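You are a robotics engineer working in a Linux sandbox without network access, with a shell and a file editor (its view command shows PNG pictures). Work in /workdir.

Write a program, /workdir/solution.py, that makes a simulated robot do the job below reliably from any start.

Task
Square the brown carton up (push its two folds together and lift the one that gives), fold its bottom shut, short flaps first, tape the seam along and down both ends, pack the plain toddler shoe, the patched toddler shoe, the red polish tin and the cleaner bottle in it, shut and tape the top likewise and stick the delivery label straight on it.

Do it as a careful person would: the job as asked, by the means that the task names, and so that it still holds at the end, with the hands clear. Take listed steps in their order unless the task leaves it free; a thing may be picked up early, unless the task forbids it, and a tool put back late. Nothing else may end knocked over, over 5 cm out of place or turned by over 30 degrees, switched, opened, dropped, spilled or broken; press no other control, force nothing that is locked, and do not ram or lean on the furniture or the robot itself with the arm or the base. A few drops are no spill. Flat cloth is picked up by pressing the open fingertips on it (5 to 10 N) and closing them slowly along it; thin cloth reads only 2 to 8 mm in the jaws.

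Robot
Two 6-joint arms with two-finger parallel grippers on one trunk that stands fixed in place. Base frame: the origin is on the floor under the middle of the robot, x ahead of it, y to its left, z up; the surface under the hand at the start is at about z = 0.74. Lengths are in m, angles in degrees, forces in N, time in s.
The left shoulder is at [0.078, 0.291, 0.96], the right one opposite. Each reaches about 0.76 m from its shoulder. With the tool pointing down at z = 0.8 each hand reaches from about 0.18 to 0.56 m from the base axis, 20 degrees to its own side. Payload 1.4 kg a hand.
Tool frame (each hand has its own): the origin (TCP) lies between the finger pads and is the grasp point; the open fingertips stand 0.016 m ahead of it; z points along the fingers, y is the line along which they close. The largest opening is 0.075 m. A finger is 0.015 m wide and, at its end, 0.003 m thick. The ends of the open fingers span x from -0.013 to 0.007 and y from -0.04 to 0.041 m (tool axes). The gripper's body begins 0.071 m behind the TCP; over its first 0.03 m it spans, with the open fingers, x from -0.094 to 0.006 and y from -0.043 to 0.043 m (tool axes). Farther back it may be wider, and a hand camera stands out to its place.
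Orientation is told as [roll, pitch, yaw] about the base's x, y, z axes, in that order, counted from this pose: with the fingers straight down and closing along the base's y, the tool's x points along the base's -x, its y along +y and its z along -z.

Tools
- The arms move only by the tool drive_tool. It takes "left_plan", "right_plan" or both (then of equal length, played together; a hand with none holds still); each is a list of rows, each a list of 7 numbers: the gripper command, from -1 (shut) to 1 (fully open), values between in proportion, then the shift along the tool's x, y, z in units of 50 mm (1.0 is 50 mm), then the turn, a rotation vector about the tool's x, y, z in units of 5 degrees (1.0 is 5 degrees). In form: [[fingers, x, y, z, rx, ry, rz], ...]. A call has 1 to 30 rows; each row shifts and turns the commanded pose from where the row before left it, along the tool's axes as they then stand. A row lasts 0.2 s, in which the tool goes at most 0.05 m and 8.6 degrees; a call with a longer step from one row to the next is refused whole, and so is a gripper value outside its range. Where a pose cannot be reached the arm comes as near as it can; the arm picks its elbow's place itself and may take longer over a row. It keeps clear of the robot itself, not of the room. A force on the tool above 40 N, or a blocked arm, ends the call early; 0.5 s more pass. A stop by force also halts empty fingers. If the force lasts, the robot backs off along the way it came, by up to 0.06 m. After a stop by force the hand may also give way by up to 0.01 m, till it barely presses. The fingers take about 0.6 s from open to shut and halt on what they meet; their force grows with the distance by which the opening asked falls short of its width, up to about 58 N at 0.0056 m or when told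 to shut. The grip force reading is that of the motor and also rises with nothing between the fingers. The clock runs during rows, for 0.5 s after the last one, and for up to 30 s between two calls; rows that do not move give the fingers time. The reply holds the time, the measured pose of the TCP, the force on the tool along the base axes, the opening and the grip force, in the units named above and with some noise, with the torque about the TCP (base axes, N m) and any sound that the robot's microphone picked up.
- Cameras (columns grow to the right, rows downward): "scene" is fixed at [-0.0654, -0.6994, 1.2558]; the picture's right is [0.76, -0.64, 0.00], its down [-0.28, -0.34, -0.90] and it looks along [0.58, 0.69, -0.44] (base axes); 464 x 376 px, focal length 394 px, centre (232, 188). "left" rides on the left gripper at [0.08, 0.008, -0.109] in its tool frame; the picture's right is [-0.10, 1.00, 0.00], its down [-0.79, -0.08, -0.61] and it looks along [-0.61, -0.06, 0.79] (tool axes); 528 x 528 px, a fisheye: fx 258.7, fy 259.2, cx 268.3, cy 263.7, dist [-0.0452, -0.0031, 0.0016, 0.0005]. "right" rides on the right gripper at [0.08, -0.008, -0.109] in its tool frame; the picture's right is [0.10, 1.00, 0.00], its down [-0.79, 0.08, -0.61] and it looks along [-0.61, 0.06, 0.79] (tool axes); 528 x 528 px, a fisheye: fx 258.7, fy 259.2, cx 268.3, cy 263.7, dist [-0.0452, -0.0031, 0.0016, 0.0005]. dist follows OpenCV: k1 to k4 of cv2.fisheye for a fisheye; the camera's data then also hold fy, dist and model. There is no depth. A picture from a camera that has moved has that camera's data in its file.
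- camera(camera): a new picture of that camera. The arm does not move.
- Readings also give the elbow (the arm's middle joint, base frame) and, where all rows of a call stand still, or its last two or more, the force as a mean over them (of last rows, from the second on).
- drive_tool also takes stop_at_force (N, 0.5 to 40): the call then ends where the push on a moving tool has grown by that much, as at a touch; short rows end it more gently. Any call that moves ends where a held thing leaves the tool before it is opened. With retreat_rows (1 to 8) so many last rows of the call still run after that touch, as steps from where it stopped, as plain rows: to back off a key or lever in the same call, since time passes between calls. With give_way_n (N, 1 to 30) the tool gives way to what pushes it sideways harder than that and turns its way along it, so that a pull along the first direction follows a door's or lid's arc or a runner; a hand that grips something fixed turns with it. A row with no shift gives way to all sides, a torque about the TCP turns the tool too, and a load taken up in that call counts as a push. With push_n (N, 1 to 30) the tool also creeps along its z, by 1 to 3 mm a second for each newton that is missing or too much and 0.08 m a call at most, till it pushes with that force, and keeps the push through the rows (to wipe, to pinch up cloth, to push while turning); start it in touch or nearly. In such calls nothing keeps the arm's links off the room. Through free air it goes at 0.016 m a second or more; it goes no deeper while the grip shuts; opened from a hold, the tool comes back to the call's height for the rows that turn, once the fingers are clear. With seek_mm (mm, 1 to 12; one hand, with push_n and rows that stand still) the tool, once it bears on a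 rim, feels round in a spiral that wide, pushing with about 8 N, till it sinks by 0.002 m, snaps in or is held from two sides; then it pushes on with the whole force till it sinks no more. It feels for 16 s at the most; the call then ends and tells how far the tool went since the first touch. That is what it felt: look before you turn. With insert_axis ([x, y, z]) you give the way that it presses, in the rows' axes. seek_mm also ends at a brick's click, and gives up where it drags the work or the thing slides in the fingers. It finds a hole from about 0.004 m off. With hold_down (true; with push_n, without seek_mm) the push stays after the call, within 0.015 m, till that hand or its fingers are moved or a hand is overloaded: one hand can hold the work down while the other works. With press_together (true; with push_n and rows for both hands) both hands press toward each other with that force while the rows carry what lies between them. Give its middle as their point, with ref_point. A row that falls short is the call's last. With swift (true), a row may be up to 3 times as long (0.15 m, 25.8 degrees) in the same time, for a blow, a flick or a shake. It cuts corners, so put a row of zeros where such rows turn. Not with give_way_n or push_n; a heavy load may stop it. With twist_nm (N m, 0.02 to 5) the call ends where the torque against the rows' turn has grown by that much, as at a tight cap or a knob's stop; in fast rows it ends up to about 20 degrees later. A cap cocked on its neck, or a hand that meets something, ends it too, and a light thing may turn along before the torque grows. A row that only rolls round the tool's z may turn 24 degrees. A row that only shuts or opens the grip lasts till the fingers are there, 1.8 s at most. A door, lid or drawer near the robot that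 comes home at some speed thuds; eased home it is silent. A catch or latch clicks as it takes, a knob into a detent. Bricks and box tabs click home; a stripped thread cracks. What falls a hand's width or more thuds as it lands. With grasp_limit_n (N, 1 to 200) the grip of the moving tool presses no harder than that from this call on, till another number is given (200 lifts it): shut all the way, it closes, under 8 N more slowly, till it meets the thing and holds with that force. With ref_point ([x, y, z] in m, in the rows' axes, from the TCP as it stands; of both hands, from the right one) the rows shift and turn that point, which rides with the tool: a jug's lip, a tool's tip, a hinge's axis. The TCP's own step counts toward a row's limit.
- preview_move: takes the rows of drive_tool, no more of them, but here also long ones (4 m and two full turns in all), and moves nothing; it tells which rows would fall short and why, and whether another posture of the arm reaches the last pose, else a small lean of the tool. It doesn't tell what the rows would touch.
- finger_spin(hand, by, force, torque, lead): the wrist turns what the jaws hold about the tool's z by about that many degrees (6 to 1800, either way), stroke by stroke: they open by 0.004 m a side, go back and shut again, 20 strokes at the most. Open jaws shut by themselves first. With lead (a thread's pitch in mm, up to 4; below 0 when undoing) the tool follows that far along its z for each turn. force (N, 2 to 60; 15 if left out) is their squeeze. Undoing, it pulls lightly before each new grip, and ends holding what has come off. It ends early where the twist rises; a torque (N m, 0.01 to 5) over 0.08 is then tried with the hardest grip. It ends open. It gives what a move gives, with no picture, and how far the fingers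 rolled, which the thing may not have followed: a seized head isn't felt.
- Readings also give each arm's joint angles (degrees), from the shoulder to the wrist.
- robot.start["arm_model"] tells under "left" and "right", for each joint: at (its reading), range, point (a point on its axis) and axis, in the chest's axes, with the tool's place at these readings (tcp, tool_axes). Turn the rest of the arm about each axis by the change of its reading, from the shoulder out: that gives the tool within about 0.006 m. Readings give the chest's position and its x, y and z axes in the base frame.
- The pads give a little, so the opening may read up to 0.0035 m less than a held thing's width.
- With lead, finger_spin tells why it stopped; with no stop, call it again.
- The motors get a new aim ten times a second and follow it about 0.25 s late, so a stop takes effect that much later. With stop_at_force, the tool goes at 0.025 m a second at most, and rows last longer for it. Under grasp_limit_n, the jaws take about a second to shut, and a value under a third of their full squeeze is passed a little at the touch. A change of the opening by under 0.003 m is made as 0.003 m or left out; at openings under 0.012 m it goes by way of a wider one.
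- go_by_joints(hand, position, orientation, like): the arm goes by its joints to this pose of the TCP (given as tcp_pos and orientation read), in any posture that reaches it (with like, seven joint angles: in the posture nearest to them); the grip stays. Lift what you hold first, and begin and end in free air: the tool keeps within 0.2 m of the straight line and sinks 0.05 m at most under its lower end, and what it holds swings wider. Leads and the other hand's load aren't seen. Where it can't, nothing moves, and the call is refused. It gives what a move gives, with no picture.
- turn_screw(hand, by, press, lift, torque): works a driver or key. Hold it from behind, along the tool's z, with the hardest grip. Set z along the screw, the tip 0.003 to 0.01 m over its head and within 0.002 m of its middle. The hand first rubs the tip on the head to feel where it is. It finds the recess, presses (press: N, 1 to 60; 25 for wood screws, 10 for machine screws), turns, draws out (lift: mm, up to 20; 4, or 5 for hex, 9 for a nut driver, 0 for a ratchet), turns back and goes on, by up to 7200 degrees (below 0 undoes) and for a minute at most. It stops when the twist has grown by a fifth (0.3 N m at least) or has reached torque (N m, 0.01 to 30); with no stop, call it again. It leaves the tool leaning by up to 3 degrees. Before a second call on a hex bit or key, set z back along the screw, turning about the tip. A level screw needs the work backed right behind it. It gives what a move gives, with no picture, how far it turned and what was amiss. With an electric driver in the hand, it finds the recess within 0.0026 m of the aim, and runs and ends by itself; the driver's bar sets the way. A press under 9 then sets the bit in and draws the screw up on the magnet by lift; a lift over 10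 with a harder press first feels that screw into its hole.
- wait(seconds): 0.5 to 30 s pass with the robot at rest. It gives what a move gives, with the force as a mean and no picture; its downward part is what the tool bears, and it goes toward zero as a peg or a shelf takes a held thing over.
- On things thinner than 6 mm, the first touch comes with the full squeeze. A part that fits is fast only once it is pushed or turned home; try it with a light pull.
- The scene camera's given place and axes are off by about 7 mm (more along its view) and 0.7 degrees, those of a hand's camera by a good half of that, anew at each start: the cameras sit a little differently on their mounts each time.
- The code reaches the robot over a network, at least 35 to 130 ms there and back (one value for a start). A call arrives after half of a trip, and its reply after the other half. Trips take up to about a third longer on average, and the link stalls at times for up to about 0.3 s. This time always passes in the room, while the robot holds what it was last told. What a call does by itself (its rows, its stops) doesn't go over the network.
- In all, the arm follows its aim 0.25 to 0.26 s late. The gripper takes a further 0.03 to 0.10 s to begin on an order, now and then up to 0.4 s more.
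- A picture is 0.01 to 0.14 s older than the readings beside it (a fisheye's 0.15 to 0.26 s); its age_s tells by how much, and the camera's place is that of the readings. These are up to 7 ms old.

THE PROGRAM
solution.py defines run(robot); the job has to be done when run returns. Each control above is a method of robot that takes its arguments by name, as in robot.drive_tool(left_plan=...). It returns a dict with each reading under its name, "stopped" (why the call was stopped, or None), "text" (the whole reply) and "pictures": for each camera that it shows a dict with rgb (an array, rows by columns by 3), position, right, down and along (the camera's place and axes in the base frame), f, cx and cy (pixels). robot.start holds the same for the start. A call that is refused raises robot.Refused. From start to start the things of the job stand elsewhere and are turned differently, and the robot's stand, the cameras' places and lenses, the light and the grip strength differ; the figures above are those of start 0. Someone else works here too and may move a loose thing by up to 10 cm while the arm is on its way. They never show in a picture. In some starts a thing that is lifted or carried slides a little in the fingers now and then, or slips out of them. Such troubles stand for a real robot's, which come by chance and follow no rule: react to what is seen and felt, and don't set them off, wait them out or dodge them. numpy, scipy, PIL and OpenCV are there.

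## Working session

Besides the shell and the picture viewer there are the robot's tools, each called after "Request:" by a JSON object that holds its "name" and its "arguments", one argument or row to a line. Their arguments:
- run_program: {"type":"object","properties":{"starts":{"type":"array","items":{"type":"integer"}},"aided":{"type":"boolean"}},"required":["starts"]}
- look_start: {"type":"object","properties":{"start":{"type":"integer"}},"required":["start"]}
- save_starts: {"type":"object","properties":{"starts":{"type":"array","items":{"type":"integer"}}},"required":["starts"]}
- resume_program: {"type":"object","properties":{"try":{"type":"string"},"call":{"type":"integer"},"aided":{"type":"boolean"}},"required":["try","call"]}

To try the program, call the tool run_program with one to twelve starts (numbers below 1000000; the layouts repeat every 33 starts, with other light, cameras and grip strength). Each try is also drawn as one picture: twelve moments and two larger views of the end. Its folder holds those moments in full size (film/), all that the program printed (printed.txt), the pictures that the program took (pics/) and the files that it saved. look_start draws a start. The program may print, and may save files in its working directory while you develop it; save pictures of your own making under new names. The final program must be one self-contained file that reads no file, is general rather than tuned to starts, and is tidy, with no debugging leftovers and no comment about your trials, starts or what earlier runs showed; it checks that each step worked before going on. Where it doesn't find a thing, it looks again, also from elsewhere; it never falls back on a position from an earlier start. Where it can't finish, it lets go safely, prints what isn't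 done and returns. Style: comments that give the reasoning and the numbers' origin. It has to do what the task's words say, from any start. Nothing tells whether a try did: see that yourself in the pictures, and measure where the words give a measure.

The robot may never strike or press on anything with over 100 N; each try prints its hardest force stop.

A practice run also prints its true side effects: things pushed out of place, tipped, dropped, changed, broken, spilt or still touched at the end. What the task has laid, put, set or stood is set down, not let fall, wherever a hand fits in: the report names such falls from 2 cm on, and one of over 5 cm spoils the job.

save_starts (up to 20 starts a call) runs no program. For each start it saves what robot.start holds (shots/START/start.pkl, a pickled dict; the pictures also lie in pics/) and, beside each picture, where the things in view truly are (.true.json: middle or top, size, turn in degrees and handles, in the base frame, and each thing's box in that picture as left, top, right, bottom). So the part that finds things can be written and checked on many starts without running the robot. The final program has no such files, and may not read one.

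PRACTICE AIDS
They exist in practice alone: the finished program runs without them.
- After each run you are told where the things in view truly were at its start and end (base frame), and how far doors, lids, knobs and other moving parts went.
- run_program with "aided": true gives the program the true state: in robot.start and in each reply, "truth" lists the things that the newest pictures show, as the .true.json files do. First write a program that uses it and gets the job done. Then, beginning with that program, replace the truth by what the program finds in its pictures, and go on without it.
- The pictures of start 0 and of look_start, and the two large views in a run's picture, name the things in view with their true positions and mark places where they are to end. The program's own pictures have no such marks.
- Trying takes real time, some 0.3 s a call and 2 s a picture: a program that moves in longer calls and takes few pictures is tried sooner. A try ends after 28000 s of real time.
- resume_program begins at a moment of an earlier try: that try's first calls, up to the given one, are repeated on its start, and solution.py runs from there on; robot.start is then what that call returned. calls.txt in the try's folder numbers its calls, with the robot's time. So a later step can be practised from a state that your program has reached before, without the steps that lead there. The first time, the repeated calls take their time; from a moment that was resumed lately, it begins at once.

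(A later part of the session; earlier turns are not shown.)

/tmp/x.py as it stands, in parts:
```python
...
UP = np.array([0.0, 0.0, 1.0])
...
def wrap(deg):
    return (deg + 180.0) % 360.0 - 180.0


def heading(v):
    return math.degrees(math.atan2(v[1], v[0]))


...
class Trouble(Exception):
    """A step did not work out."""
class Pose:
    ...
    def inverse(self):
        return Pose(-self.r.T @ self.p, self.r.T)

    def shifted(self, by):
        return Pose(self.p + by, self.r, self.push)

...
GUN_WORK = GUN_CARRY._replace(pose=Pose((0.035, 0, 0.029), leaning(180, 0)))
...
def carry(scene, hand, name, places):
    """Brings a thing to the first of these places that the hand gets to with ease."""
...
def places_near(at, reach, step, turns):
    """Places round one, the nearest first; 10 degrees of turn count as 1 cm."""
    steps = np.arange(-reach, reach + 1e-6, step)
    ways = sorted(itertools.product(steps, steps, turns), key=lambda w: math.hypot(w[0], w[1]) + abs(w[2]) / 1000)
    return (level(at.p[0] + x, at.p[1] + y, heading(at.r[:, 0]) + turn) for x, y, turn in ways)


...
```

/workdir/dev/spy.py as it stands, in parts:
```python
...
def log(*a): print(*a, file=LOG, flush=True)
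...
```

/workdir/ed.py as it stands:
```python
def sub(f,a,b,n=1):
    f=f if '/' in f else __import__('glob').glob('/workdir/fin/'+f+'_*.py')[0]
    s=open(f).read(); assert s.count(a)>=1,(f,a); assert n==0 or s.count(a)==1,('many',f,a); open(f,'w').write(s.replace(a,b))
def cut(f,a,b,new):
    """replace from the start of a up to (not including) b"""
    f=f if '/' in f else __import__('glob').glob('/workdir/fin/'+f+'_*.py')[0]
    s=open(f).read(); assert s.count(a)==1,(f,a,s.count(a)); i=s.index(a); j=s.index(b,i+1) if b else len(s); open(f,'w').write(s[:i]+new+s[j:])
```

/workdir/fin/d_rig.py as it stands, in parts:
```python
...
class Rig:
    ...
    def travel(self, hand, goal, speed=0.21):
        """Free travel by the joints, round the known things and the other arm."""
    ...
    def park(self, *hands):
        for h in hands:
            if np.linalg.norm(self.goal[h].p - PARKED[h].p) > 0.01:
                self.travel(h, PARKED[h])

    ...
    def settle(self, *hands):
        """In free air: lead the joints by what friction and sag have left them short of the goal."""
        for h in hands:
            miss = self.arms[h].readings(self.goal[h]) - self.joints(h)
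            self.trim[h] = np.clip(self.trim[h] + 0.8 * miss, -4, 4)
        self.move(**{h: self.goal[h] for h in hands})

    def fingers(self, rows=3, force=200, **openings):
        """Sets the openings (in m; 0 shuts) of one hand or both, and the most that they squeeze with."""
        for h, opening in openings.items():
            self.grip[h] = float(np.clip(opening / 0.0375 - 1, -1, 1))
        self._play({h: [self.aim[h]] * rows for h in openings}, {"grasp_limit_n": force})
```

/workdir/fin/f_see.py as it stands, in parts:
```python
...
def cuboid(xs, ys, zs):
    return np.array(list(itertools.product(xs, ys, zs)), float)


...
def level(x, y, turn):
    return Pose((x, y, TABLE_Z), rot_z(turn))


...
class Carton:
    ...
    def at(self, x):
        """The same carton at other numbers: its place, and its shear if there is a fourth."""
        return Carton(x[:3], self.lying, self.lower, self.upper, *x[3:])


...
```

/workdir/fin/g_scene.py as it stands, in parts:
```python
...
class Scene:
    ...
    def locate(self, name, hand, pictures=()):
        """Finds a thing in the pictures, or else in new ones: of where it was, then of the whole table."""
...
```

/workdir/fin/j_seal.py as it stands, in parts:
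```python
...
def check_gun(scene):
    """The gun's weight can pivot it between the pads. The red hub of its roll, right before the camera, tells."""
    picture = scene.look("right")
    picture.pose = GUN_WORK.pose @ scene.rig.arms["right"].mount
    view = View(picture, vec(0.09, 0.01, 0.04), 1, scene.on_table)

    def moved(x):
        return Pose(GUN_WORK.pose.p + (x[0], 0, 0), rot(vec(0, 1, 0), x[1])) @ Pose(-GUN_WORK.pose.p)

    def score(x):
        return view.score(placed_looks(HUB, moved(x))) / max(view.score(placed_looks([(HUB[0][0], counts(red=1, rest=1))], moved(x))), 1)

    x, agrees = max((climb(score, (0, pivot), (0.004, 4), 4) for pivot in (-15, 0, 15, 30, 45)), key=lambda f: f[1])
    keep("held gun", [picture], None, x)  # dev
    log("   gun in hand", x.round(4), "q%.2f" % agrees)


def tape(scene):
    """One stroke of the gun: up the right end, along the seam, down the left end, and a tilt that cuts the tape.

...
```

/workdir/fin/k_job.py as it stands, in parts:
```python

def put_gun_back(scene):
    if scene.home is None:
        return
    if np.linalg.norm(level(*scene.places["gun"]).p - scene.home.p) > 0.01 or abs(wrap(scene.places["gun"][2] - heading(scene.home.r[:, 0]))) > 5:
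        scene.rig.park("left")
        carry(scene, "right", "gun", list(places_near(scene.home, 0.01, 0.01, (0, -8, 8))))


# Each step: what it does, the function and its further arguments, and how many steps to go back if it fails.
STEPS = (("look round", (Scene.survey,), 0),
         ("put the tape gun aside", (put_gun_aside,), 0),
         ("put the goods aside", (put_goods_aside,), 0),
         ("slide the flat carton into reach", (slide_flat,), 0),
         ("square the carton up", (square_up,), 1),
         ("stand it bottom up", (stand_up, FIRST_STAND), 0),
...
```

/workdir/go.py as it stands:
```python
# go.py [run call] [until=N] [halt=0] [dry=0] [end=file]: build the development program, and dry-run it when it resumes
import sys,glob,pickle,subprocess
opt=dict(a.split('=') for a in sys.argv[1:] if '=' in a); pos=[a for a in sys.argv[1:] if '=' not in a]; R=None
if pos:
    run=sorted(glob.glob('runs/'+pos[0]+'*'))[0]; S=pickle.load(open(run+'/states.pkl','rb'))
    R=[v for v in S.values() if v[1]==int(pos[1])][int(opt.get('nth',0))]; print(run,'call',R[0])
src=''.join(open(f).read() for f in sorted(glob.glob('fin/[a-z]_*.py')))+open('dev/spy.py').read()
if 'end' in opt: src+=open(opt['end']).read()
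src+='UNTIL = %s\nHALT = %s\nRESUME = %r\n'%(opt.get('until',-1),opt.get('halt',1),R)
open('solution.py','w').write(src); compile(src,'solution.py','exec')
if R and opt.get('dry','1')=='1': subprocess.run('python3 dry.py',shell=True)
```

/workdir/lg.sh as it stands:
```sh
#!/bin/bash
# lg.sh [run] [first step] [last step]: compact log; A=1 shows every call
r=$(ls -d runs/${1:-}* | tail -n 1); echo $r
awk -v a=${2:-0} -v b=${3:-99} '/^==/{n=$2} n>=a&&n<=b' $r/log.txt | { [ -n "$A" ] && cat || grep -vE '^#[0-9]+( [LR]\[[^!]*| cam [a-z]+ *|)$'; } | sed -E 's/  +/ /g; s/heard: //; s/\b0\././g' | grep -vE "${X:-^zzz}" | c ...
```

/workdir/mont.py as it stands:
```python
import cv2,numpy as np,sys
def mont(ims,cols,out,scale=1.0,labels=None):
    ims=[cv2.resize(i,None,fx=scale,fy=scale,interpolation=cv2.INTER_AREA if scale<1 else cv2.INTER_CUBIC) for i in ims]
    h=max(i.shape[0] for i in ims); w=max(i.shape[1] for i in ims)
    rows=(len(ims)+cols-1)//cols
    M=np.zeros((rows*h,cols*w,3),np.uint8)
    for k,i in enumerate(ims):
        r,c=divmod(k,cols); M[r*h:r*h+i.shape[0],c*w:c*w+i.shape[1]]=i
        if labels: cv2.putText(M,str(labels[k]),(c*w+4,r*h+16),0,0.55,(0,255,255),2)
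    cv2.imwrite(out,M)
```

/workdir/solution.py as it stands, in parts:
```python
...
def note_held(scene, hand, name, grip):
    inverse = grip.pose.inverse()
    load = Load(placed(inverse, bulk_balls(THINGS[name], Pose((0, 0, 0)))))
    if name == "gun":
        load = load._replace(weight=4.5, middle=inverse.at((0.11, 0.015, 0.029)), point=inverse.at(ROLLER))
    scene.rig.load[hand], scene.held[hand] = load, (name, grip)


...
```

```bash
cd /workdir && cat runs/102_start3/log.txt | cut -c1-220 | tail -32; ls runs/102_start3 runs/102_start3/pics; cat kept.py
```

```text
== 9 tape the bottom  call 224 t380 cpu1
#225 R[357,-558,868] F[1,-1,0] o0 e[-2,0,1]
#227 cam right babf=90 frbf=90 lebf=93 lew=92 ribf=90
   search gun 0.279 -0.658 34 off 13 8 0 q0.74
#228 R[357,-558,867] F[0,0,0] o60 e[-3,0,0]
#229 R[298,-636,833] F[0,2,0] o60 e[-2,0,2]
#230 R[299,-637,831] F[-3,4,0] o60 e[-3,1,2]
#232 cam right 
   search gun 0.281 -0.658 34 off 15 8 0 q0.85
#233 R[300,-639,772] F[-1,0,2] o60 e[-3,-2,3]
#234 R[300,-639,772] F[0,-1,2] o22 e[-3,-1,3]
#235 R[302,-635,812] F[1,-2,-6] o22 e[-5,-2,-4]
#236 R[620,-379,1028] F[4,-2,-3] o22 e[-6,1,-20]
#237 R[594,-298,1061] F[7,-3,-4] o22 e[-4,0,-17]
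#238 R[594,-298,1068] F[-4,1,-4] o22 e[-5,1,-15]
#240 cam right 
   gun in hand [-0.001 41.   ] q0.86
#241 L[386,-84,951] F[1,-2,16] o62 e[35,-41,41]
#242 R[569,-269,1066] F[6,-2,-4] o22 e[-1,-4,-12]
   R [-132, -50] (102, 2.5) -> [-122, 3, -49] {}
#243 R[565,-264,1065] F[7,-6,-3] o22 e[13,-17,-4]
   R [-122, -50] (102, 7) -> [-110, 3, -48] {}
TROUBLE the carton does not stand firm against the roller | tape
#244 cam scene 
#245 cam left 
#246 cam right 
runs/102_start3:
calls.txt
film
film.png
fit_227_gun.pkl
fit_232_gun.pkl
fit_240_held_gun.pkl
log.txt
pics
printed.txt
solution.py
states.pkl

runs/102_start3/pics:
260_right.json
260_right.png
263_right.json
263_right.png
268_right.json
268_right.png
277_right.json
277_right.png
281_scene.json
281_scene.png
282_left.json
282_left.png
283_right.json
283_right.png
# kept.py: load fits saved by keep(); draw overlays
import glob,pickle,sys,os
from mont import mont
src=''.join(open(f).read() for f in sorted(glob.glob('/workdir/fin/[a-z]_*.py')))
spy=open('/workdir/dev/spy.py').read().replace('open("log.txt", "w")','open("/dev/null","w")')
exec(src+spy); DRY=True
def load(f):
    d=pickle.load(open(f,'rb')); P=[]
    for q in d['pics']:
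        p=object.__new__(Picture); p.__dict__.update(q); p.rgb=cv2.imdecode(q['rgb'],1); p.pose=unflat(q['pose'])
        p.colours={k:np.unpackbits(v)[:528*528].reshape(528,528).astype(bool) for k,v in q['colours'].items()}; P.append(p)
    d['pics']=P; d['guess']=unflat(d['guess']); sc=object.__new__(Scene); sc.free=d['free']; d['scene']=sc; return d
def true_carton(d):
    T=d['truth']; g=d['guess']
    if 'brown carton' not in T: return None
    th=next((T[n]['now'] for n in('left wall','right wall') if n in T),None)
    if th is None and 'back wall' in T: th=180-T['back wall']['now']
    f=T['brown carton']; c=np.array(f['centre'][:2])
    if 'back wall' in T: mid=(c+T['back wall']['centre'][:2])/2
    else: return None
    return vec(*mid, f['yaw']+180*round((g.place[2]-f['yaw'])/180), 90-th)
def draw(p,parts,col,img=None):
    img=p.rgb[...,::-1].copy() if img is None else img
    for solids,_ in parts:
        for s in solids:
            try: h=spatial.ConvexHull(s,qhull_options='QJ')
            except Exception: continue
            E={tuple(sorted(e)) for t in h.simplices for e in itertools.combinations(t,2)} if len(s)>8 else [(i,j) for i in range(len(s)) for j in range(i) if bin(i^j).count('1')==1]
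            for i,j in E: cv2.polylines(img,[np.round(16*p.pixels(np.linspace(s[i],s[j],8))).astype(np.int32)],False,col,1,cv2.LINE_AA,4)
    return img
def classes(p):
    img=np.zeros((528,528,3),np.uint8)
    for k,c in dict(teal=(120,120,0),brown=(40,110,190),red=(0,0,255),green=(0,255,0),white=(255,255,255)).items(): img[p.colours[k]]=c
    img[~p.colours['shown']]=60
    return img
```

```bash
cd /workdir && python3 - <<'E'
from ed import *
sub('j','''    log("   gun in hand", x.round(4), "q%.2f" % agrees)
''','''    log("   gun in hand", x.round(4), "q%.2f" % agrees)
    if abs(x[0]) > 0.012 or abs(x[1]) > 9:
        note_held(scene, "right", "gun", GUN_WORK._replace(pose=moved(x).inverse() @ GUN_WORK.pose))
        raise Trouble("the gun has slipped in the fingers")
''')
cut('k','def put_gun_back','# Each step','''def put_gun_back(scene):
    def away():
        x, y, turn = scene.places["gun"]
        return np.linalg.norm(level(x, y, 0).p - scene.home.p) > 0.028 or abs(wrap(turn - heading(scene.home.r[:, 0]))) > 16

    if scene.home is not None and away():
        scene.rig.park("left")
        carry(scene, "right", "gun", list(places_near(scene.home, 0.01, 0.01, (0, -8, 8))))
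        scene.locate("gun", "right")
        if away():
            raise Trouble("the gun does not lie where it was found")


''')
E
sed -n 1,12p fin/k_job.py; sed -n 1,75p fin/i_carton.py; python3 go.py 101_start3 9 until=10 dry=0 halt=0
```

```text
def put_gun_back(scene):
    def away():
        x, y, turn = scene.places["gun"]
        return np.linalg.norm(level(x, y, 0).p - scene.home.p) > 0.028 or abs(wrap(turn - heading(scene.home.r[:, 0]))) > 16

    if scene.home is not None and away():
        scene.rig.park("left")
        carry(scene, "right", "gun", list(places_near(scene.home, 0.01, 0.01, (0, -8, 8))))
        scene.locate("gun", "right")
        if away():


# Where the work is done: x, y and turn, and how far from the table's edge and right end it has to be at least. These
# places lie where both arms reach; they were found by a search over the arms' joint ranges.
SQUARING = (0.425, -0.285, -93, 0.07, 0.51)
FIRST_STAND = (0.385, -0.18, 108, 0.10)
SEALING = (0.42, -0.11, None, 0.11)
TIPPING = (0.30, -0.15, 88, 0.02)
PACKING = (0.39, -0.29, 98, 0.10)
RELAY = (0.42, -0.06, 45, 0.06)
GUN_REST = (0.32, -0.66, 25)
# In the flat carton's frame: its left fold, the crease at which the lower short wall begins, and its right fold.
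LEFT_FOLD, LOWER_CREASE, RIGHT_FOLD = vec(-0.205, 0, 0), vec(0.035, 0, 0), vec(0.205, 0, 0)
TIP_EDGE = FINGERTIP + vec(0, 0.003, 0)  # of the shut right fingers, on their left side


def sliding(start, end):
    return [start.toward(end, share) for share in np.linspace(0, 1, 6)]


def fold_axes(lean, ahead):
    """In the flat carton's frame: the back of the shut fingers toward a fold, pointing to the right by `lean`."""
    return rot(vec(0, 1, 0), -lean) @ leaning(90, ahead)


def backstop(flat, ahead, out=0.0, up=0.0):
    """The left fingertips on the table at the left fold; they lean away, so that the rising wall has room."""
    return flat @ tipped(LEFT_FOLD + vec(-out, 0, up + 0.0017), fold_axes(35, ahead))


def backstop_lean(scene, flat, *but):
    return best((0, 10, 20, -10, 30), lambda k: scene.rig.ease("left", [backstop(flat, k, 0.014, up) for up in (0.004, 0.06)], 0, "carton", *but),
                "reach the left fold")


def work_room(scene):
    """The room that the carton's squaring and sealing take, as balls."""
    flat = scene.spot(*SQUARING)
    poses = [backstop(flat, backstop_lean(scene, flat, "gun", *GOODS), 0.014, up) for up in (0, 0.06)]
    blocks = [(at @ Pose((0, 0, 0.007)), vec(0.207, 0.141, 0.007)) for at in sliding(level(*scene.places["carton"]), flat)[1:]]
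    blocks += [(flat @ Pose(LEFT_FOLD, rot(vec(0, 1, 0), -135)) @ Pose((0.085, 0, 0)), vec(0.085, 0.141, 0.012)),  # the over-folded wall
               (flat @ Pose(RIGHT_FOLD + vec(0.03, 0, 0.05)), vec(0.025, 0.07, 0.05))]  # the right fingers
    blocks += [(scene.spot(*spot) @ Pose((0, 0, 0.02)), vec(0.14, 0.105, 0.02)) for spot in (FIRST_STAND, SEALING, PACKING)]
    return np.vstack([hand_balls("left", pose, 0) for pose in poses] + [block_balls(*block) for block in blocks])


def in_the_way(name, at, room, gap):
    return min(gap_to_block(room, *block) for block in bulk_blocks(THINGS[name], at)) < gap


def put_gun_aside(scene):
    """The gun has to leave the carton's room, and to lie so that the hand can take it for taping."""
    room = work_room(scene)
    scene.home = level(*scene.places["gun"]) if scene.home is None else scene.home

    def suits(at, slack):
        return (grip_ease(scene, "right", "gun", at, GUN_WORK) > 0.6 + 15 * slack and not in_the_way("gun", at, room, 0.012 + slack)
                and fits(scene, "gun", at, 0.008 + slack))

    if not suits(level(*scene.places["gun"]), 0):
        places = (at for slack in (0.014, 0.005) for at in places_near(level(*GUN_REST), 0.18, 0.02, range(-30, 31, 10)) if suits(at, slack))
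        carry(scene, "right", "gun", list(itertools.islice(places, 10)))
    scene.rest = level(*scene.places["gun"])
    scene.rig.park("right")


def put_goods_aside(scene):
    room = work_room(scene)
    for name in GOODS:
        at = level(*scene.places[name])
        if in_the_way(name, at, room, 0.012):
            turns = range(-90, 91, 30) if "shoe" in name else (0,)
            places = (to for to in places_near(at, 0.4, 0.025, turns)
                      if math.dist(to.p[:2], arm_base("left")[:2]) < 0.56 and fits(scene, name, to, 0.03) and not in_the_way(name, to, room, 0.025))
            carry(scene, "left", name, list(itertools.islice(places, 40)))
runs/101_start3 call 224
```

```bash
cd /workdir && python3 - <<'E'
from ed import *
cut('k','    def away():','    if scene.home is not None and away','''    def away():  # at its handle or at its roll; 5 cm and 30 degrees are allowed
        ends = cuboid((0, 0.125), (0,), (0,))
        return np.linalg.norm(level(*scene.places["gun"]).at(ends) - scene.home.at(ends), axis=1).max() > 0.029

''')
sub('k','places_near(scene.home, 0.01, 0.01, (0, -8, 8))','places_near(scene.home, 0.01, 0.01, (0, -5, 5))')
E
python3 go.py 101_start3 9 until=10 dry=0 halt=0
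```

```text
runs/101_start3 call 224
```

Request:
{"name": "resume_program", "arguments": {
  "try": "101_start3",
  "call": 224,
  "aided": true
}}

```text
start 3: the program ran to its end; ended at 502 s after 57 calls; force stops 0; side effects: none; picture: runs/103_start3/film.png
truly, at the start (base frame, m): brown carton middle [0.362, -0.032, 0.742], turned -62.0 degrees; plain toddler shoe middle [0.4, 0.362, 0.761], turned 168.0 degrees; brown carton inside top [0.318, -0.054, 0.828], turned -62.0 degrees; patched toddler shoe middle [0.335, 0.174, 0.761], turned -91.0 degrees; red polish tin middle [0.54, 0.156, 0.752], turned -107.0 degrees; cleaner bottle middle [0.636, 0.057, 0.784], turned 96.0 degrees; delivery label middle [0.498, 0.285, 0.815], turned -96.0 degrees; brown carton left bottom flap middle [0.262, -0.044, 0.749], turned to 0.0 degrees (shut 90.0, open 0.0); brown carton front bottom flap middle [0.275, -0.077, 0.742], turned to 0.0 degrees (shut 90.0, open 0.0); brown carton left wall middle [0.346, 0.0, 0.749], turned to 2.0 degrees (shut 90.0, open 0.0); brown carton left top flap middle [0.43, 0.044, 0.749], turned to 0.0 degrees (shut 90.0, open 0.0); brown carton back bottom flap middle [0.353, -0.228, 0.752], turned to 0.0 degrees (shut 90.0, open 0.0); brown carton front top flap middle [0.45, 0.014, 0.742], turned to 0.0 degrees (shut 90.0, open 0.0); brown carton back wall middle [0.441, -0.182, 0.752], turned to 178.0 degrees (shut 90.0, open 0.0); brown carton right bottom flap middle [0.373, -0.257, 0.745], turned to -0.0 degrees (shut 90.0, open 0.0); brown carton right wall middle [0.457, -0.213, 0.745], turned to 2.0 degrees (shut 90.0, open 0.0)
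truly, at the end (base frame, m): brown carton middle [0.362, -0.185, 0.881], turned -48.0 degrees; brown carton inside top [0.426, -0.127, 0.931], turned -48.0 degrees; patched toddler shoe middle [0.335, 0.174, 0.761], turned -91.0 degrees; cleaner bottle middle [0.636, 0.057, 0.784], turned 96.0 degrees; red tape gun middle [0.333, -0.602, 0.769], turned 33.0 degrees; cone of thread middle [0.425, -0.66, 0.796], turned -90.0 degrees; brown carton left bottom flap middle [0.373, -0.065, 0.931], turned to 93.1 degrees (shut 90.0, open 0.0); brown carton left wall middle [0.343, -0.034, 0.881], turned to 92.1 degrees (shut 90.0, open 0.0)
truly, parts that move: brown carton left bottom flap turns from 90 (shut) to 0 (open) degrees: 0 at the start, 0 to 93.1 on the way, 93.1 at the end; brown carton front bottom flap turns from 90 (shut) to 0 (open) degrees: 0 at the start, 0 to 90.3 on the way, 90.2 at the end; brown carton left wall turns from 90 (shut) to 0 (open) degrees: 2 at the start, 2 to 92.1 on the way, 92.1 at the end; brown carton left top flap turns from 90 (shut) to 0 (open) degrees: 0 at the start, 0 to 0 on the way, 0 at the end; brown carton back bottom flap turns from 90 (shut) to 0 (open) degrees: 0 at the start, 0 to 90.3 on the way, 90.3 at the end; brown carton front top flap turns from 90 (shut) to 0 (open) degrees: 0 at the start, 0 to 1.7 on the way, 1.5 at the end; brown carton back wall turns from 90 (shut) to 0 (open) degrees: 178 at the start, 87.9 to 178 on the way, 87.9 at the end; brown carton right bottom flap turns from 90 (shut) to 0 (open) degrees: -0 at the start, -0 to 90.3 on the way, 90.3 at the end
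```

```bash
cd /workdir && W=170 ./lg.sh 103 | grep -v '^   R ' | head -50; cat runs/103_start3/printed.txt
```

```text
runs/103_start3
== 9 tape the bottom call 224 t380 cpu1
#227 cam right babf=90 frbf=90 lebf=93 lew=92 ribf=90
 search gun .279 -.660 35 off 13 6 1 q0.75
 search gun .281 -.658 35 off 15 8 1 q0.87
 gun in hand [. 3.] q0.99
 R [-132, -50] (102, 2.5) -> [-136, 0, -52] {}
#243 R[575,-272,1067] F[4,-3,-3] o22 e[14,-15,2] !rip
 R [-136, -50] (102, 7) -> [-132, 1, -50] {'rip': 1}
#244 R[576,-273,1091] F[8,-4,-4] o22 e[16,-16,-2] !rip
 R [-136, -24] (102, 7, -1) -> [-132, 0, -26] {'rip': 2}
 R [-136, -18] (102, 5.5, -1) -> [-132, -1, -20] {'rip': 2}
#246 R[575,-272,1102] F[4,-4,-7] o22 e[11,-12,-5] !rip
 R [-136, -13] (102, 5.5, -1) -> [-132, -1, -15] {'rip': 3}
 R [-136, -8] (102, 5.5, -1) -> [-132, -1, -10] {'rip': 3}
 R [-136, -3] (102, 5.5, -1) -> [-132, -1, -4] {'rip': 3}
#249 R[575,-272,1120] F[2,-3,-5] o22 e[11,-12,-2] !rip
 R [-136, 2] (102, 5.5, -1) -> [-127, -1, 5] {'rip': 4}
 R [-136, 7] (102, 5.5, -1) -> [-93, 10, 12] {'rip': 4}
#251 R[522,-215,1136] F[4,-2,3] o22 e[1,0,6] !rip
 R [-91, 12] (92, 1, 9) -> [-84, 3, 10] {'rip': 5}
wall [-4, 97, 141] y180 t90
#256 R[423,-106,1138] F[2,0,6] o22 e[5,1,21] !rip, rip, rip, rip
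#257 R[325,3,1119] F[0,-2,1] o22 e[2,0,12] !rip, rip, rip, rip
#258 R[309,22,1114] F[0,-3,3] o22 e[1,0,8] !rip
 R [83, 10] (48, 1, 8) -> [91, -2, 10] {'rip': 14}
 R [93, 10] (45, 1, 7) -> [100, -4, 10] {'rip': 14}
#260 R[294,39,1108] F[0,-3,2] o22 e[2,-1,4] !rip
 R [98, 10] (45, 1, 7) -> [105, -3, 10] {'rip': 15}
 R [103, 10] (45, 1, 7) -> [110, -4, 10] {'rip': 15}
 R [108, 10] (45, 1, 7) -> [114, -3, 10] {'rip': 15}
 R [113, 10] (45, 1, 7) -> [119, -3, 10] {'rip': 15}
 R [118, 10] (45, 1, 7) -> [138, 3, -7] {'rip': 15}
 R [138, -16] (37,) -> [143, -3, -16] {'rip': 15}
 R [138, -16] (36, -2.5) -> [137, 0, -14] {'rip': 15}
 R [137, -16] (35, -3) -> [136, 0, -13] {'rip': 15}
#268 R[253,84,1060] F[-5,6,-5] o22 e[-10,15,-6] !rip
 R [136, -16] (35, -7) -> [133, 0, -12] {'rip': 16}
#269 R[252,86,1020] F[-3,2,-1] o22 e[-10,16,-6] !rip
 R [136, -54] (35, -7, 1) -> [133, 0, -51] {'rip': 17}
#270 R[286,47,1061] F[-4,5,-5] o22 e[-11,13,-9] !snap
 R [136, -54] (54, -5) -> [135, -2, -50] {'rip': 17, 'snap': 1}
 R [173, -49] (50,) -> [180, -3, -49] {'rip': 17, 'snap': 1}
 tape 4 11 {'rip': 17, 'snap': 1} True wall [-4, 94, 141] y180 t90
== 10 tip the carton over call 281 t502 cpu3
```

```bash
cd /workdir && cat > dev/loosen_gun.py <<'E'

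_check_gun, _once = check_gun, []
def check_gun(scene):
    if not _once:
        _once.append(1); rig = scene.rig; back = rig.goal["right"]
        rig.travel("right", (scene.rest @ GUN_WORK.pose).shifted(0.2 * UP), speed=0.15)
        rig.fingers(rows=10, force=14, right=0); rig.fingers(rows=7, force=200, right=0)
        rig.travel("right", back, speed=0.15); rig.settle("right")
    _check_gun(scene)
E
python3 go.py 101_start3 9 until=10 dry=0 halt=0 end=dev/loosen_gun.py
```

```text
runs/101_start3 call 224
```

Request:
{"name": "resume_program", "arguments": {
  "try": "101_start3",
  "call": 224,
  "aided": true
}}

```text
start 3: the program ran to its end; ended at 584 s after 99 calls; force stops 0; side effects: none; picture: runs/104_start3/film.png
truly, at the start (base frame, m): brown carton middle [0.362, -0.032, 0.742], turned -62.0 degrees; plain toddler shoe middle [0.4, 0.362, 0.761], turned 168.0 degrees; brown carton inside top [0.318, -0.054, 0.828], turned -62.0 degrees; patched toddler shoe middle [0.335, 0.174, 0.761], turned -91.0 degrees; red polish tin middle [0.54, 0.156, 0.752], turned -107.0 degrees; cleaner bottle middle [0.636, 0.057, 0.784], turned 96.0 degrees; delivery label middle [0.498, 0.285, 0.815], turned -96.0 degrees; brown carton left bottom flap middle [0.262, -0.044, 0.749], turned to 0.0 degrees (shut 90.0, open 0.0); brown carton front bottom flap middle [0.275, -0.077, 0.742], turned to 0.0 degrees (shut 90.0, open 0.0); brown carton left wall middle [0.346, 0.0, 0.749], turned to 2.0 degrees (shut 90.0, open 0.0); brown carton left top flap middle [0.43, 0.044, 0.749], turned to 0.0 degrees (shut 90.0, open 0.0); brown carton back bottom flap middle [0.353, -0.228, 0.752], turned to 0.0 degrees (shut 90.0, open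 0.0); brown carton front top flap middle [0.45, 0.014, 0.742], turned to 0.0 degrees (shut 90.0, open 0.0); brown carton back wall middle [0.441, -0.182, 0.752], turned to 178.0 degrees (shut 90.0, open 0.0); brown carton right bottom flap middle [0.373, -0.257, 0.745], turned to -0.0 degrees (shut 90.0, open 0.0); brown carton right wall middle [0.457, -0.213, 0.745], turned to 2.0 degrees (shut 90.0, open 0.0)
truly, at the end (base frame, m): brown carton middle [0.362, -0.185, 0.881], turned -48.0 degrees; brown carton inside top [0.426, -0.127, 0.931], turned -48.0 degrees; patched toddler shoe middle [0.335, 0.174, 0.761], turned -91.0 degrees; cleaner bottle middle [0.636, 0.057, 0.784], turned 96.0 degrees; red tape gun middle [0.332, -0.603, 0.769], turned 33.0 degrees; cone of thread middle [0.425, -0.66, 0.796], turned -90.0 degrees; brown carton left bottom flap middle [0.373, -0.065, 0.931], turned to 93.0 degrees (shut 90.0, open 0.0); brown carton left wall middle [0.343, -0.034, 0.881], turned to 92.1 degrees (shut 90.0, open 0.0)
truly, parts that move: brown carton left bottom flap turns from 90 (shut) to 0 (open) degrees: 0 at the start, 0 to 93.1 on the way, 93 at the end; brown carton front bottom flap turns from 90 (shut) to 0 (open) degrees: 0 at the start, 0 to 90.3 on the way, 90.2 at the end; brown carton left wall turns from 90 (shut) to 0 (open) degrees: 2 at the start, 2 to 92.1 on the way, 92.1 at the end; brown carton left top flap turns from 90 (shut) to 0 (open) degrees: 0 at the start, 0 to 0 on the way, 0 at the end; brown carton back bottom flap turns from 90 (shut) to 0 (open) degrees: 0 at the start, 0 to 90.3 on the way, 90.3 at the end; brown carton front top flap turns from 90 (shut) to 0 (open) degrees: 0 at the start, 0 to 1.7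 on the way, 1.2 at the end; brown carton back wall turns from 90 (shut) to 0 (open) degrees: 178 at the start, 87.9 to 178 on the way, 87.9 at the end; brown carton right bottom flap turns from 90 (shut) to 0 (open) degrees: -0 at the start, -0 to 90.4 on the way, 90.4 at the end
Trying to tape the bottom: the gun has slipped in the fingers
```

```bash
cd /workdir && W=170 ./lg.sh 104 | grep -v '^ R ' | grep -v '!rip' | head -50
```

```text
runs/104_start3
== 9 tape the bottom call 224 t380 cpu0
#227 cam right babf=90 frbf=90 lebf=93 lew=92 ribf=90
 search gun .279 -.660 35 off 13 6 1 q0.75
 search gun .281 -.658 35 off 15 8 1 q0.87
 gun in hand [ .0055 39.5 ] q0.94
TROUBLE the gun has slipped in the fingers | check_gun < check_gun < tape
 best put the gun down 1
 carton .432 -.114 133 off 6 9 1 shear 2 q1.04
== 8 fold the long bottom flaps call 266 t462 cpu3
== 9 tape the bottom call 266 t462 cpu3
 search gun .281 -.651 35 off 4 15 -6 q0.66
 search gun .292 -.657 41 off 15 9 -0 q0.85
 gun in hand [-.001 3. ] q0.97
wall [-4, 98, 141] y179 t90
#312 R[286,45,1061] F[-3,5,-5] o22 e[-11,14,-9] !snap
 tape 4 11 {'rip': 17, 'snap': 1} True wall [-5, 96, 141] y179 t90
== 10 tip the carton over call 323 t584 cpu5
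```

```bash
cd /workdir && python3 go.py halt=0
```

```text
(no output)
```

Request:
{"name": "run_program", "arguments": {
  "starts": [26,27,28,29,30,31,32,24,9,21,3],
  "aided": true
}}

```text
start 26: the program ran to its end; ended at 153 s after 142 calls; force stops 0; side effects: none; picture: runs/105_start26/film.png
truly, at the start (base frame, m): plain toddler shoe middle [0.453, 0.263, 0.761], turned 113.0 degrees; brown carton inside top [0.441, -0.073, 0.828], turned -96.0 degrees; patched toddler shoe middle [0.448, 0.147, 0.761], turned -105.0 degrees; red polish tin middle [0.589, 0.124, 0.752], turned -74.0 degrees; cleaner bottle middle [0.707, 0.147, 0.784], turned 70.0 degrees; delivery label middle [0.603, 0.283, 0.815], turned -105.0 degrees; brown carton left bottom flap middle [0.399, -0.034, 0.749], turned to 0.0 degrees (shut 90.0, open 0.0); brown carton front bottom flap middle [0.392, -0.069, 0.742], turned to 0.0 degrees (shut 90.0, open 0.0); brown carton back bottom flap middle [0.375, -0.238, 0.752], turned to 0.0 degrees (shut 90.0, open 0.0); brown carton left wall middle [0.494, -0.043, 0.749], turned to 2.0 degrees (shut 90.0, open 0.0); brown carton right bottom flap middle [0.376, -0.273, 0.745], turned to -0.0 degrees (shut 90.0, open 0.0); brown carton back wall middle [0.474, -0.247, 0.752], turned to 178.0 degrees (shut 90.0, open 0.0); brown carton right wall middle [0.47, -0.282, 0.745], turned to 2.0 degrees (shut 90.0, open 0.0); brown carton left top flap middle [0.588, -0.052, 0.749], turned to 0.0 degrees (shut 90.0, open 0.0); brown carton front top flap middle [0.589, -0.088, 0.742], turned to 0.0 degrees (shut 90.0, open 0.0); label feeder middle [0.628, 0.276, 0.777], turned -105.0 degrees
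truly, at the end (base frame, m): brown carton middle [0.49, -0.078, 0.742], turned -96.0 degrees; plain toddler shoe middle [0.453, 0.263, 0.761], turned 113.0 degrees; brown carton inside top [0.441, -0.073, 0.828], turned -96.0 degrees; patched toddler shoe middle [0.448, 0.147, 0.761], turned -105.0 degrees; red polish tin middle [0.589, 0.124, 0.752], turned -74.0 degrees; cleaner bottle middle [0.707, 0.147, 0.784], turned 70.0 degrees; delivery label middle [0.603, 0.283, 0.815], turned -105.0 degrees; brown carton right bottom flap middle [0.376, -0.273, 0.745], turned to -0.0 degrees (shut 90.0, open 0.0); brown carton back bottom flap middle [0.375, -0.238, 0.752], turned to 0.0 degrees (shut 90.0, open 0.0); brown carton right wall middle [0.47, -0.282, 0.745], turned to 2.0 degrees (shut 90.0, open 0.0); brown carton back wall middle [0.474, -0.247, 0.752], turned to 178.0 degrees (shut 90.0, open 0.0)
truly, parts that move: brown carton left bottom flap turns from 90 (shut) to 0 (open) degrees: 0 at the start, 0 to 0 on the way, 0 at the end; brown carton front bottom flap turns from 90 (shut) to 0 (open) degrees: 0 at the start, 0 to 0 on the way, 0 at the end; brown carton back bottom flap turns from 90 (shut) to 0 (open) degrees: 0 at the start, 0 to 0 on the way, 0 at the end; brown carton left wall turns from 90 (shut) to 0 (open) degrees: 2 at the start, 2 to 2 on the way, 2 at the end; brown carton right bottom flap turns from 90 (shut) to 0 (open) degrees: -0 at the start, -0 to -0 on the way, -0 at the end; brown carton back wall turns from 90 (shut) to 0 (open) degrees: 178 at the start, 178 to 178 on the way, 178 at the end; brown carton right wall turns from 90 (shut) to 0 (open) degrees: 2 at the start, 2 to 2 on the way, 2 at the end; brown carton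 left top flap turns from 90 (shut) to 0 (open) degrees: 0 at the start, 0 to 0 on the way, 0 at the end
Trying to look round: the left hand cannot reach [0.51  0.294 0.941]
Trying to look round: the left hand cannot reach [0.51  0.294 0.941]
Trying to look round: the left hand cannot reach [0.51  0.294 0.941]
Trying to look round: the left hand cannot reach [0.51  0.294 0.941]
Not done: look round; put the tape gun aside; put the goods aside; slide the flat carton into reach; square the carton up; stand it bottom up; fold the short bottom flaps; bring it between the hands; fold the long bottom flaps; tape the bottom; tip the carton over; stand it upright; pack the plain shoe; pack the patched shoe; pack the tin; pack the bottle; bring the carton between the hands; fold the short top flaps; set it straight again; fold the long top flaps; tape the top; stick the label on; see that the label lies straight

start 27: the program ran to its end; ended at 159 s after 142 calls; force stops 0; side effects: none; picture: runs/105_start27/film.png
truly, at the start (base frame, m): plain toddler shoe middle [0.423, 0.311, 0.761], turned -2.0 degrees; brown carton inside top [0.41, -0.055, 0.828], turned -87.0 degrees; patched toddler shoe middle [0.461, 0.158, 0.761], turned 94.0 degrees; red polish tin middle [0.656, 0.138, 0.752], turned 145.0 degrees; cleaner bottle middle [0.71, 0.018, 0.784], turned -1.0 degrees; delivery label middle [0.56, 0.287, 0.815], turned -57.0 degrees; brown carton front bottom flap middle [0.361, -0.057, 0.742], turned to 0.0 degrees (shut 90.0, open 0.0); brown carton left bottom flap middle [0.363, -0.022, 0.749], turned to 0.0 degrees (shut 90.0, open 0.0); brown carton back bottom flap middle [0.37, -0.227, 0.752], turned to 0.0 degrees (shut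 90.0, open 0.0); brown carton right bottom flap middle [0.375, -0.262, 0.745], turned to -0.0 degrees (shut 90.0, open 0.0); brown carton left wall middle [0.458, -0.017, 0.749], turned to 2.0 degrees (shut 90.0, open 0.0); brown carton back wall middle [0.468, -0.222, 0.752], turned to 178.0 degrees (shut 90.0, open 0.0); brown carton right wall middle [0.47, -0.257, 0.745], turned to 2.0 degrees (shut 90.0, open 0.0); brown carton left top flap middle [0.553, -0.012, 0.749], turned to 0.0 degrees (shut 90.0, open 0.0); label feeder middle [0.582, 0.301, 0.777], turned -57.0 degrees; brown carton front top flap middle [0.558, -0.047, 0.742], turned to 0.0 degrees (shut 90.0, open 0.0)
truly, at the end (base frame, m): brown carton middle [0.46, -0.052, 0.742], turned -87.0 degrees; plain toddler shoe middle [0.423, 0.311, 0.761], turned -2.0 degrees; brown carton inside top [0.41, -0.055, 0.828], turned -87.0 degrees; patched toddler shoe middle [0.461, 0.158, 0.761], turned 94.0 degrees; red polish tin middle [0.656, 0.138, 0.752], turned 145.0 degrees; cleaner bottle middle [0.71, 0.018, 0.784], turned -1.0 degrees; delivery label middle [0.56, 0.287, 0.815], turned -57.0 degrees; brown carton right bottom flap middle [0.375, -0.262, 0.745], turned to -0.0 degrees (shut 90.0, open 0.0); brown carton back bottom flap middle [0.37, -0.227, 0.752], turned to 0.0 degrees (shut 90.0, open 0.0); label feeder middle [0.582, 0.301, 0.777], turned -57.0 degrees
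truly, parts that move: brown carton front bottom flap turns from 90 (shut) to 0 (open) degrees: 0 at the start, 0 to 0 on the way, 0 at the end; brown carton left bottom flap turns from 90 (shut) to 0 (open) degrees: 0 at the start, 0 to 0 on the way, 0 at the end; brown carton back bottom flap turns from 90 (shut) to 0 (open) degrees: 0 at the start, 0 to 0 on the way, 0 at the end; brown carton right bottom flap turns from 90 (shut) to 0 (open) degrees: -0 at the start, -0 to -0 on the way, -0 at the end; brown carton left wall turns from 90 (shut) to 0 (open) degrees: 2 at the start, 2 to 2 on the way, 2 at the end; brown carton back wall turns from 90 (shut) to 0 (open) degrees: 178 at the start, 178 to 178 on the way, 178 at the end; brown carton right wall turns from 90 (shut) to 0 (open) degrees: 2 at the start, 2 to 2 on the way, 2 at the end; brown carton left top flap turns from 90 (shut) to 0 (open) degrees: 0 at the start, 0 to 0 on the way, 0 at the end
Trying to look round: the left hand cannot reach [0.51  0.294 0.941]
Trying to look round: the left hand cannot reach [0.51  0.294 0.941]
Trying to look round: the left hand cannot reach [0.51  0.294 0.941]
Trying to look round: the left hand cannot reach [0.51  0.294 0.941]
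Not done: look round; put the tape gun aside; put the goods aside; slide the flat carton into reach; square the carton up; stand it bottom up; fold the short bottom flaps; bring it between the hands; fold the long bottom flaps; tape the bottom; tip the carton over; stand it upright; pack the plain shoe; pack the patched shoe; pack the tin; pack the bottle; bring the carton between the hands; fold the short top flaps; set it straight again; fold the long top flaps; tape the top; stick the label on; see that the label lies straight

start 28: the program ran to its end; ended at 158 s after 142 calls; force stops 0; side effects: none; picture: runs/105_start28/film.png
truly, at the start (base frame, m): plain toddler shoe middle [0.364, 0.226, 0.761], turned -142.0 degrees; brown carton inside top [0.433, -0.147, 0.828], turned -95.0 degrees; patched toddler shoe middle [0.35, 0.074, 0.761], turned 74.0 degrees; red polish tin middle [0.509, 0.031, 0.752], turned 54.0 degrees; cleaner bottle middle [0.616, 0.0, 0.784], turned -15.0 degrees; delivery label middle [0.565, 0.185, 0.815], turned -90.0 degrees; brown carton left bottom flap middle [0.391, -0.107, 0.749], turned to 0.0 degrees (shut 90.0, open 0.0); brown carton front bottom flap middle [0.384, -0.142, 0.742], turned to 0.0 degrees (shut 90.0, open 0.0); brown carton back bottom flap middle [0.369, -0.311, 0.752], turned to 0.0 degrees (shut 90.0, open 0.0); brown carton left wall middle [0.486, -0.116, 0.749], turned to 2.0 degrees (shut 90.0, open 0.0); brown carton right bottom flap middle [0.369, -0.347, 0.745], turned to -0.0 degrees (shut 90.0, open 0.0); brown carton back wall middle [0.467, -0.32, 0.752], turned to 178.0 degrees (shut 90.0, open 0.0); brown carton right wall middle [0.464, -0.356, 0.745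], turned to 2.0 degrees (shut 90.0, open 0.0); label feeder middle [0.591, 0.185, 0.777], turned -90.0 degrees; brown carton left top flap middle [0.58, -0.125, 0.749], turned to 0.0 degrees (shut 90.0, open 0.0); brown carton front top flap middle [0.581, -0.16, 0.742], turned to 0.0 degrees (shut 90.0, open 0.0)
truly, at the end (base frame, m): brown carton middle [0.483, -0.151, 0.742], turned -95.0 degrees; plain toddler shoe middle [0.364, 0.226, 0.761], turned -142.0 degrees; brown carton inside top [0.433, -0.147, 0.828], turned -95.0 degrees; patched toddler shoe middle [0.35, 0.074, 0.761], turned 74.0 degrees; red polish tin middle [0.509, 0.031, 0.752], turned 54.0 degrees; cleaner bottle middle [0.616, 0.0, 0.784], turned -15.0 degrees; delivery label middle [0.565, 0.185, 0.815], turned -90.0 degrees; brown carton back bottom flap middle [0.369, -0.311, 0.752], turned to 0.0 degrees (shut 90.0, open 0.0); brown carton right bottom flap middle [0.369, -0.347, 0.745], turned to -0.0 degrees (shut 90.0, open 0.0); brown carton back wall middle [0.467, -0.32, 0.752], turned to 178.0 degrees (shut 90.0, open 0.0); brown carton right wall middle [0.464, -0.356, 0.745], turned to 2.0 degrees (shut 90.0, open 0.0)
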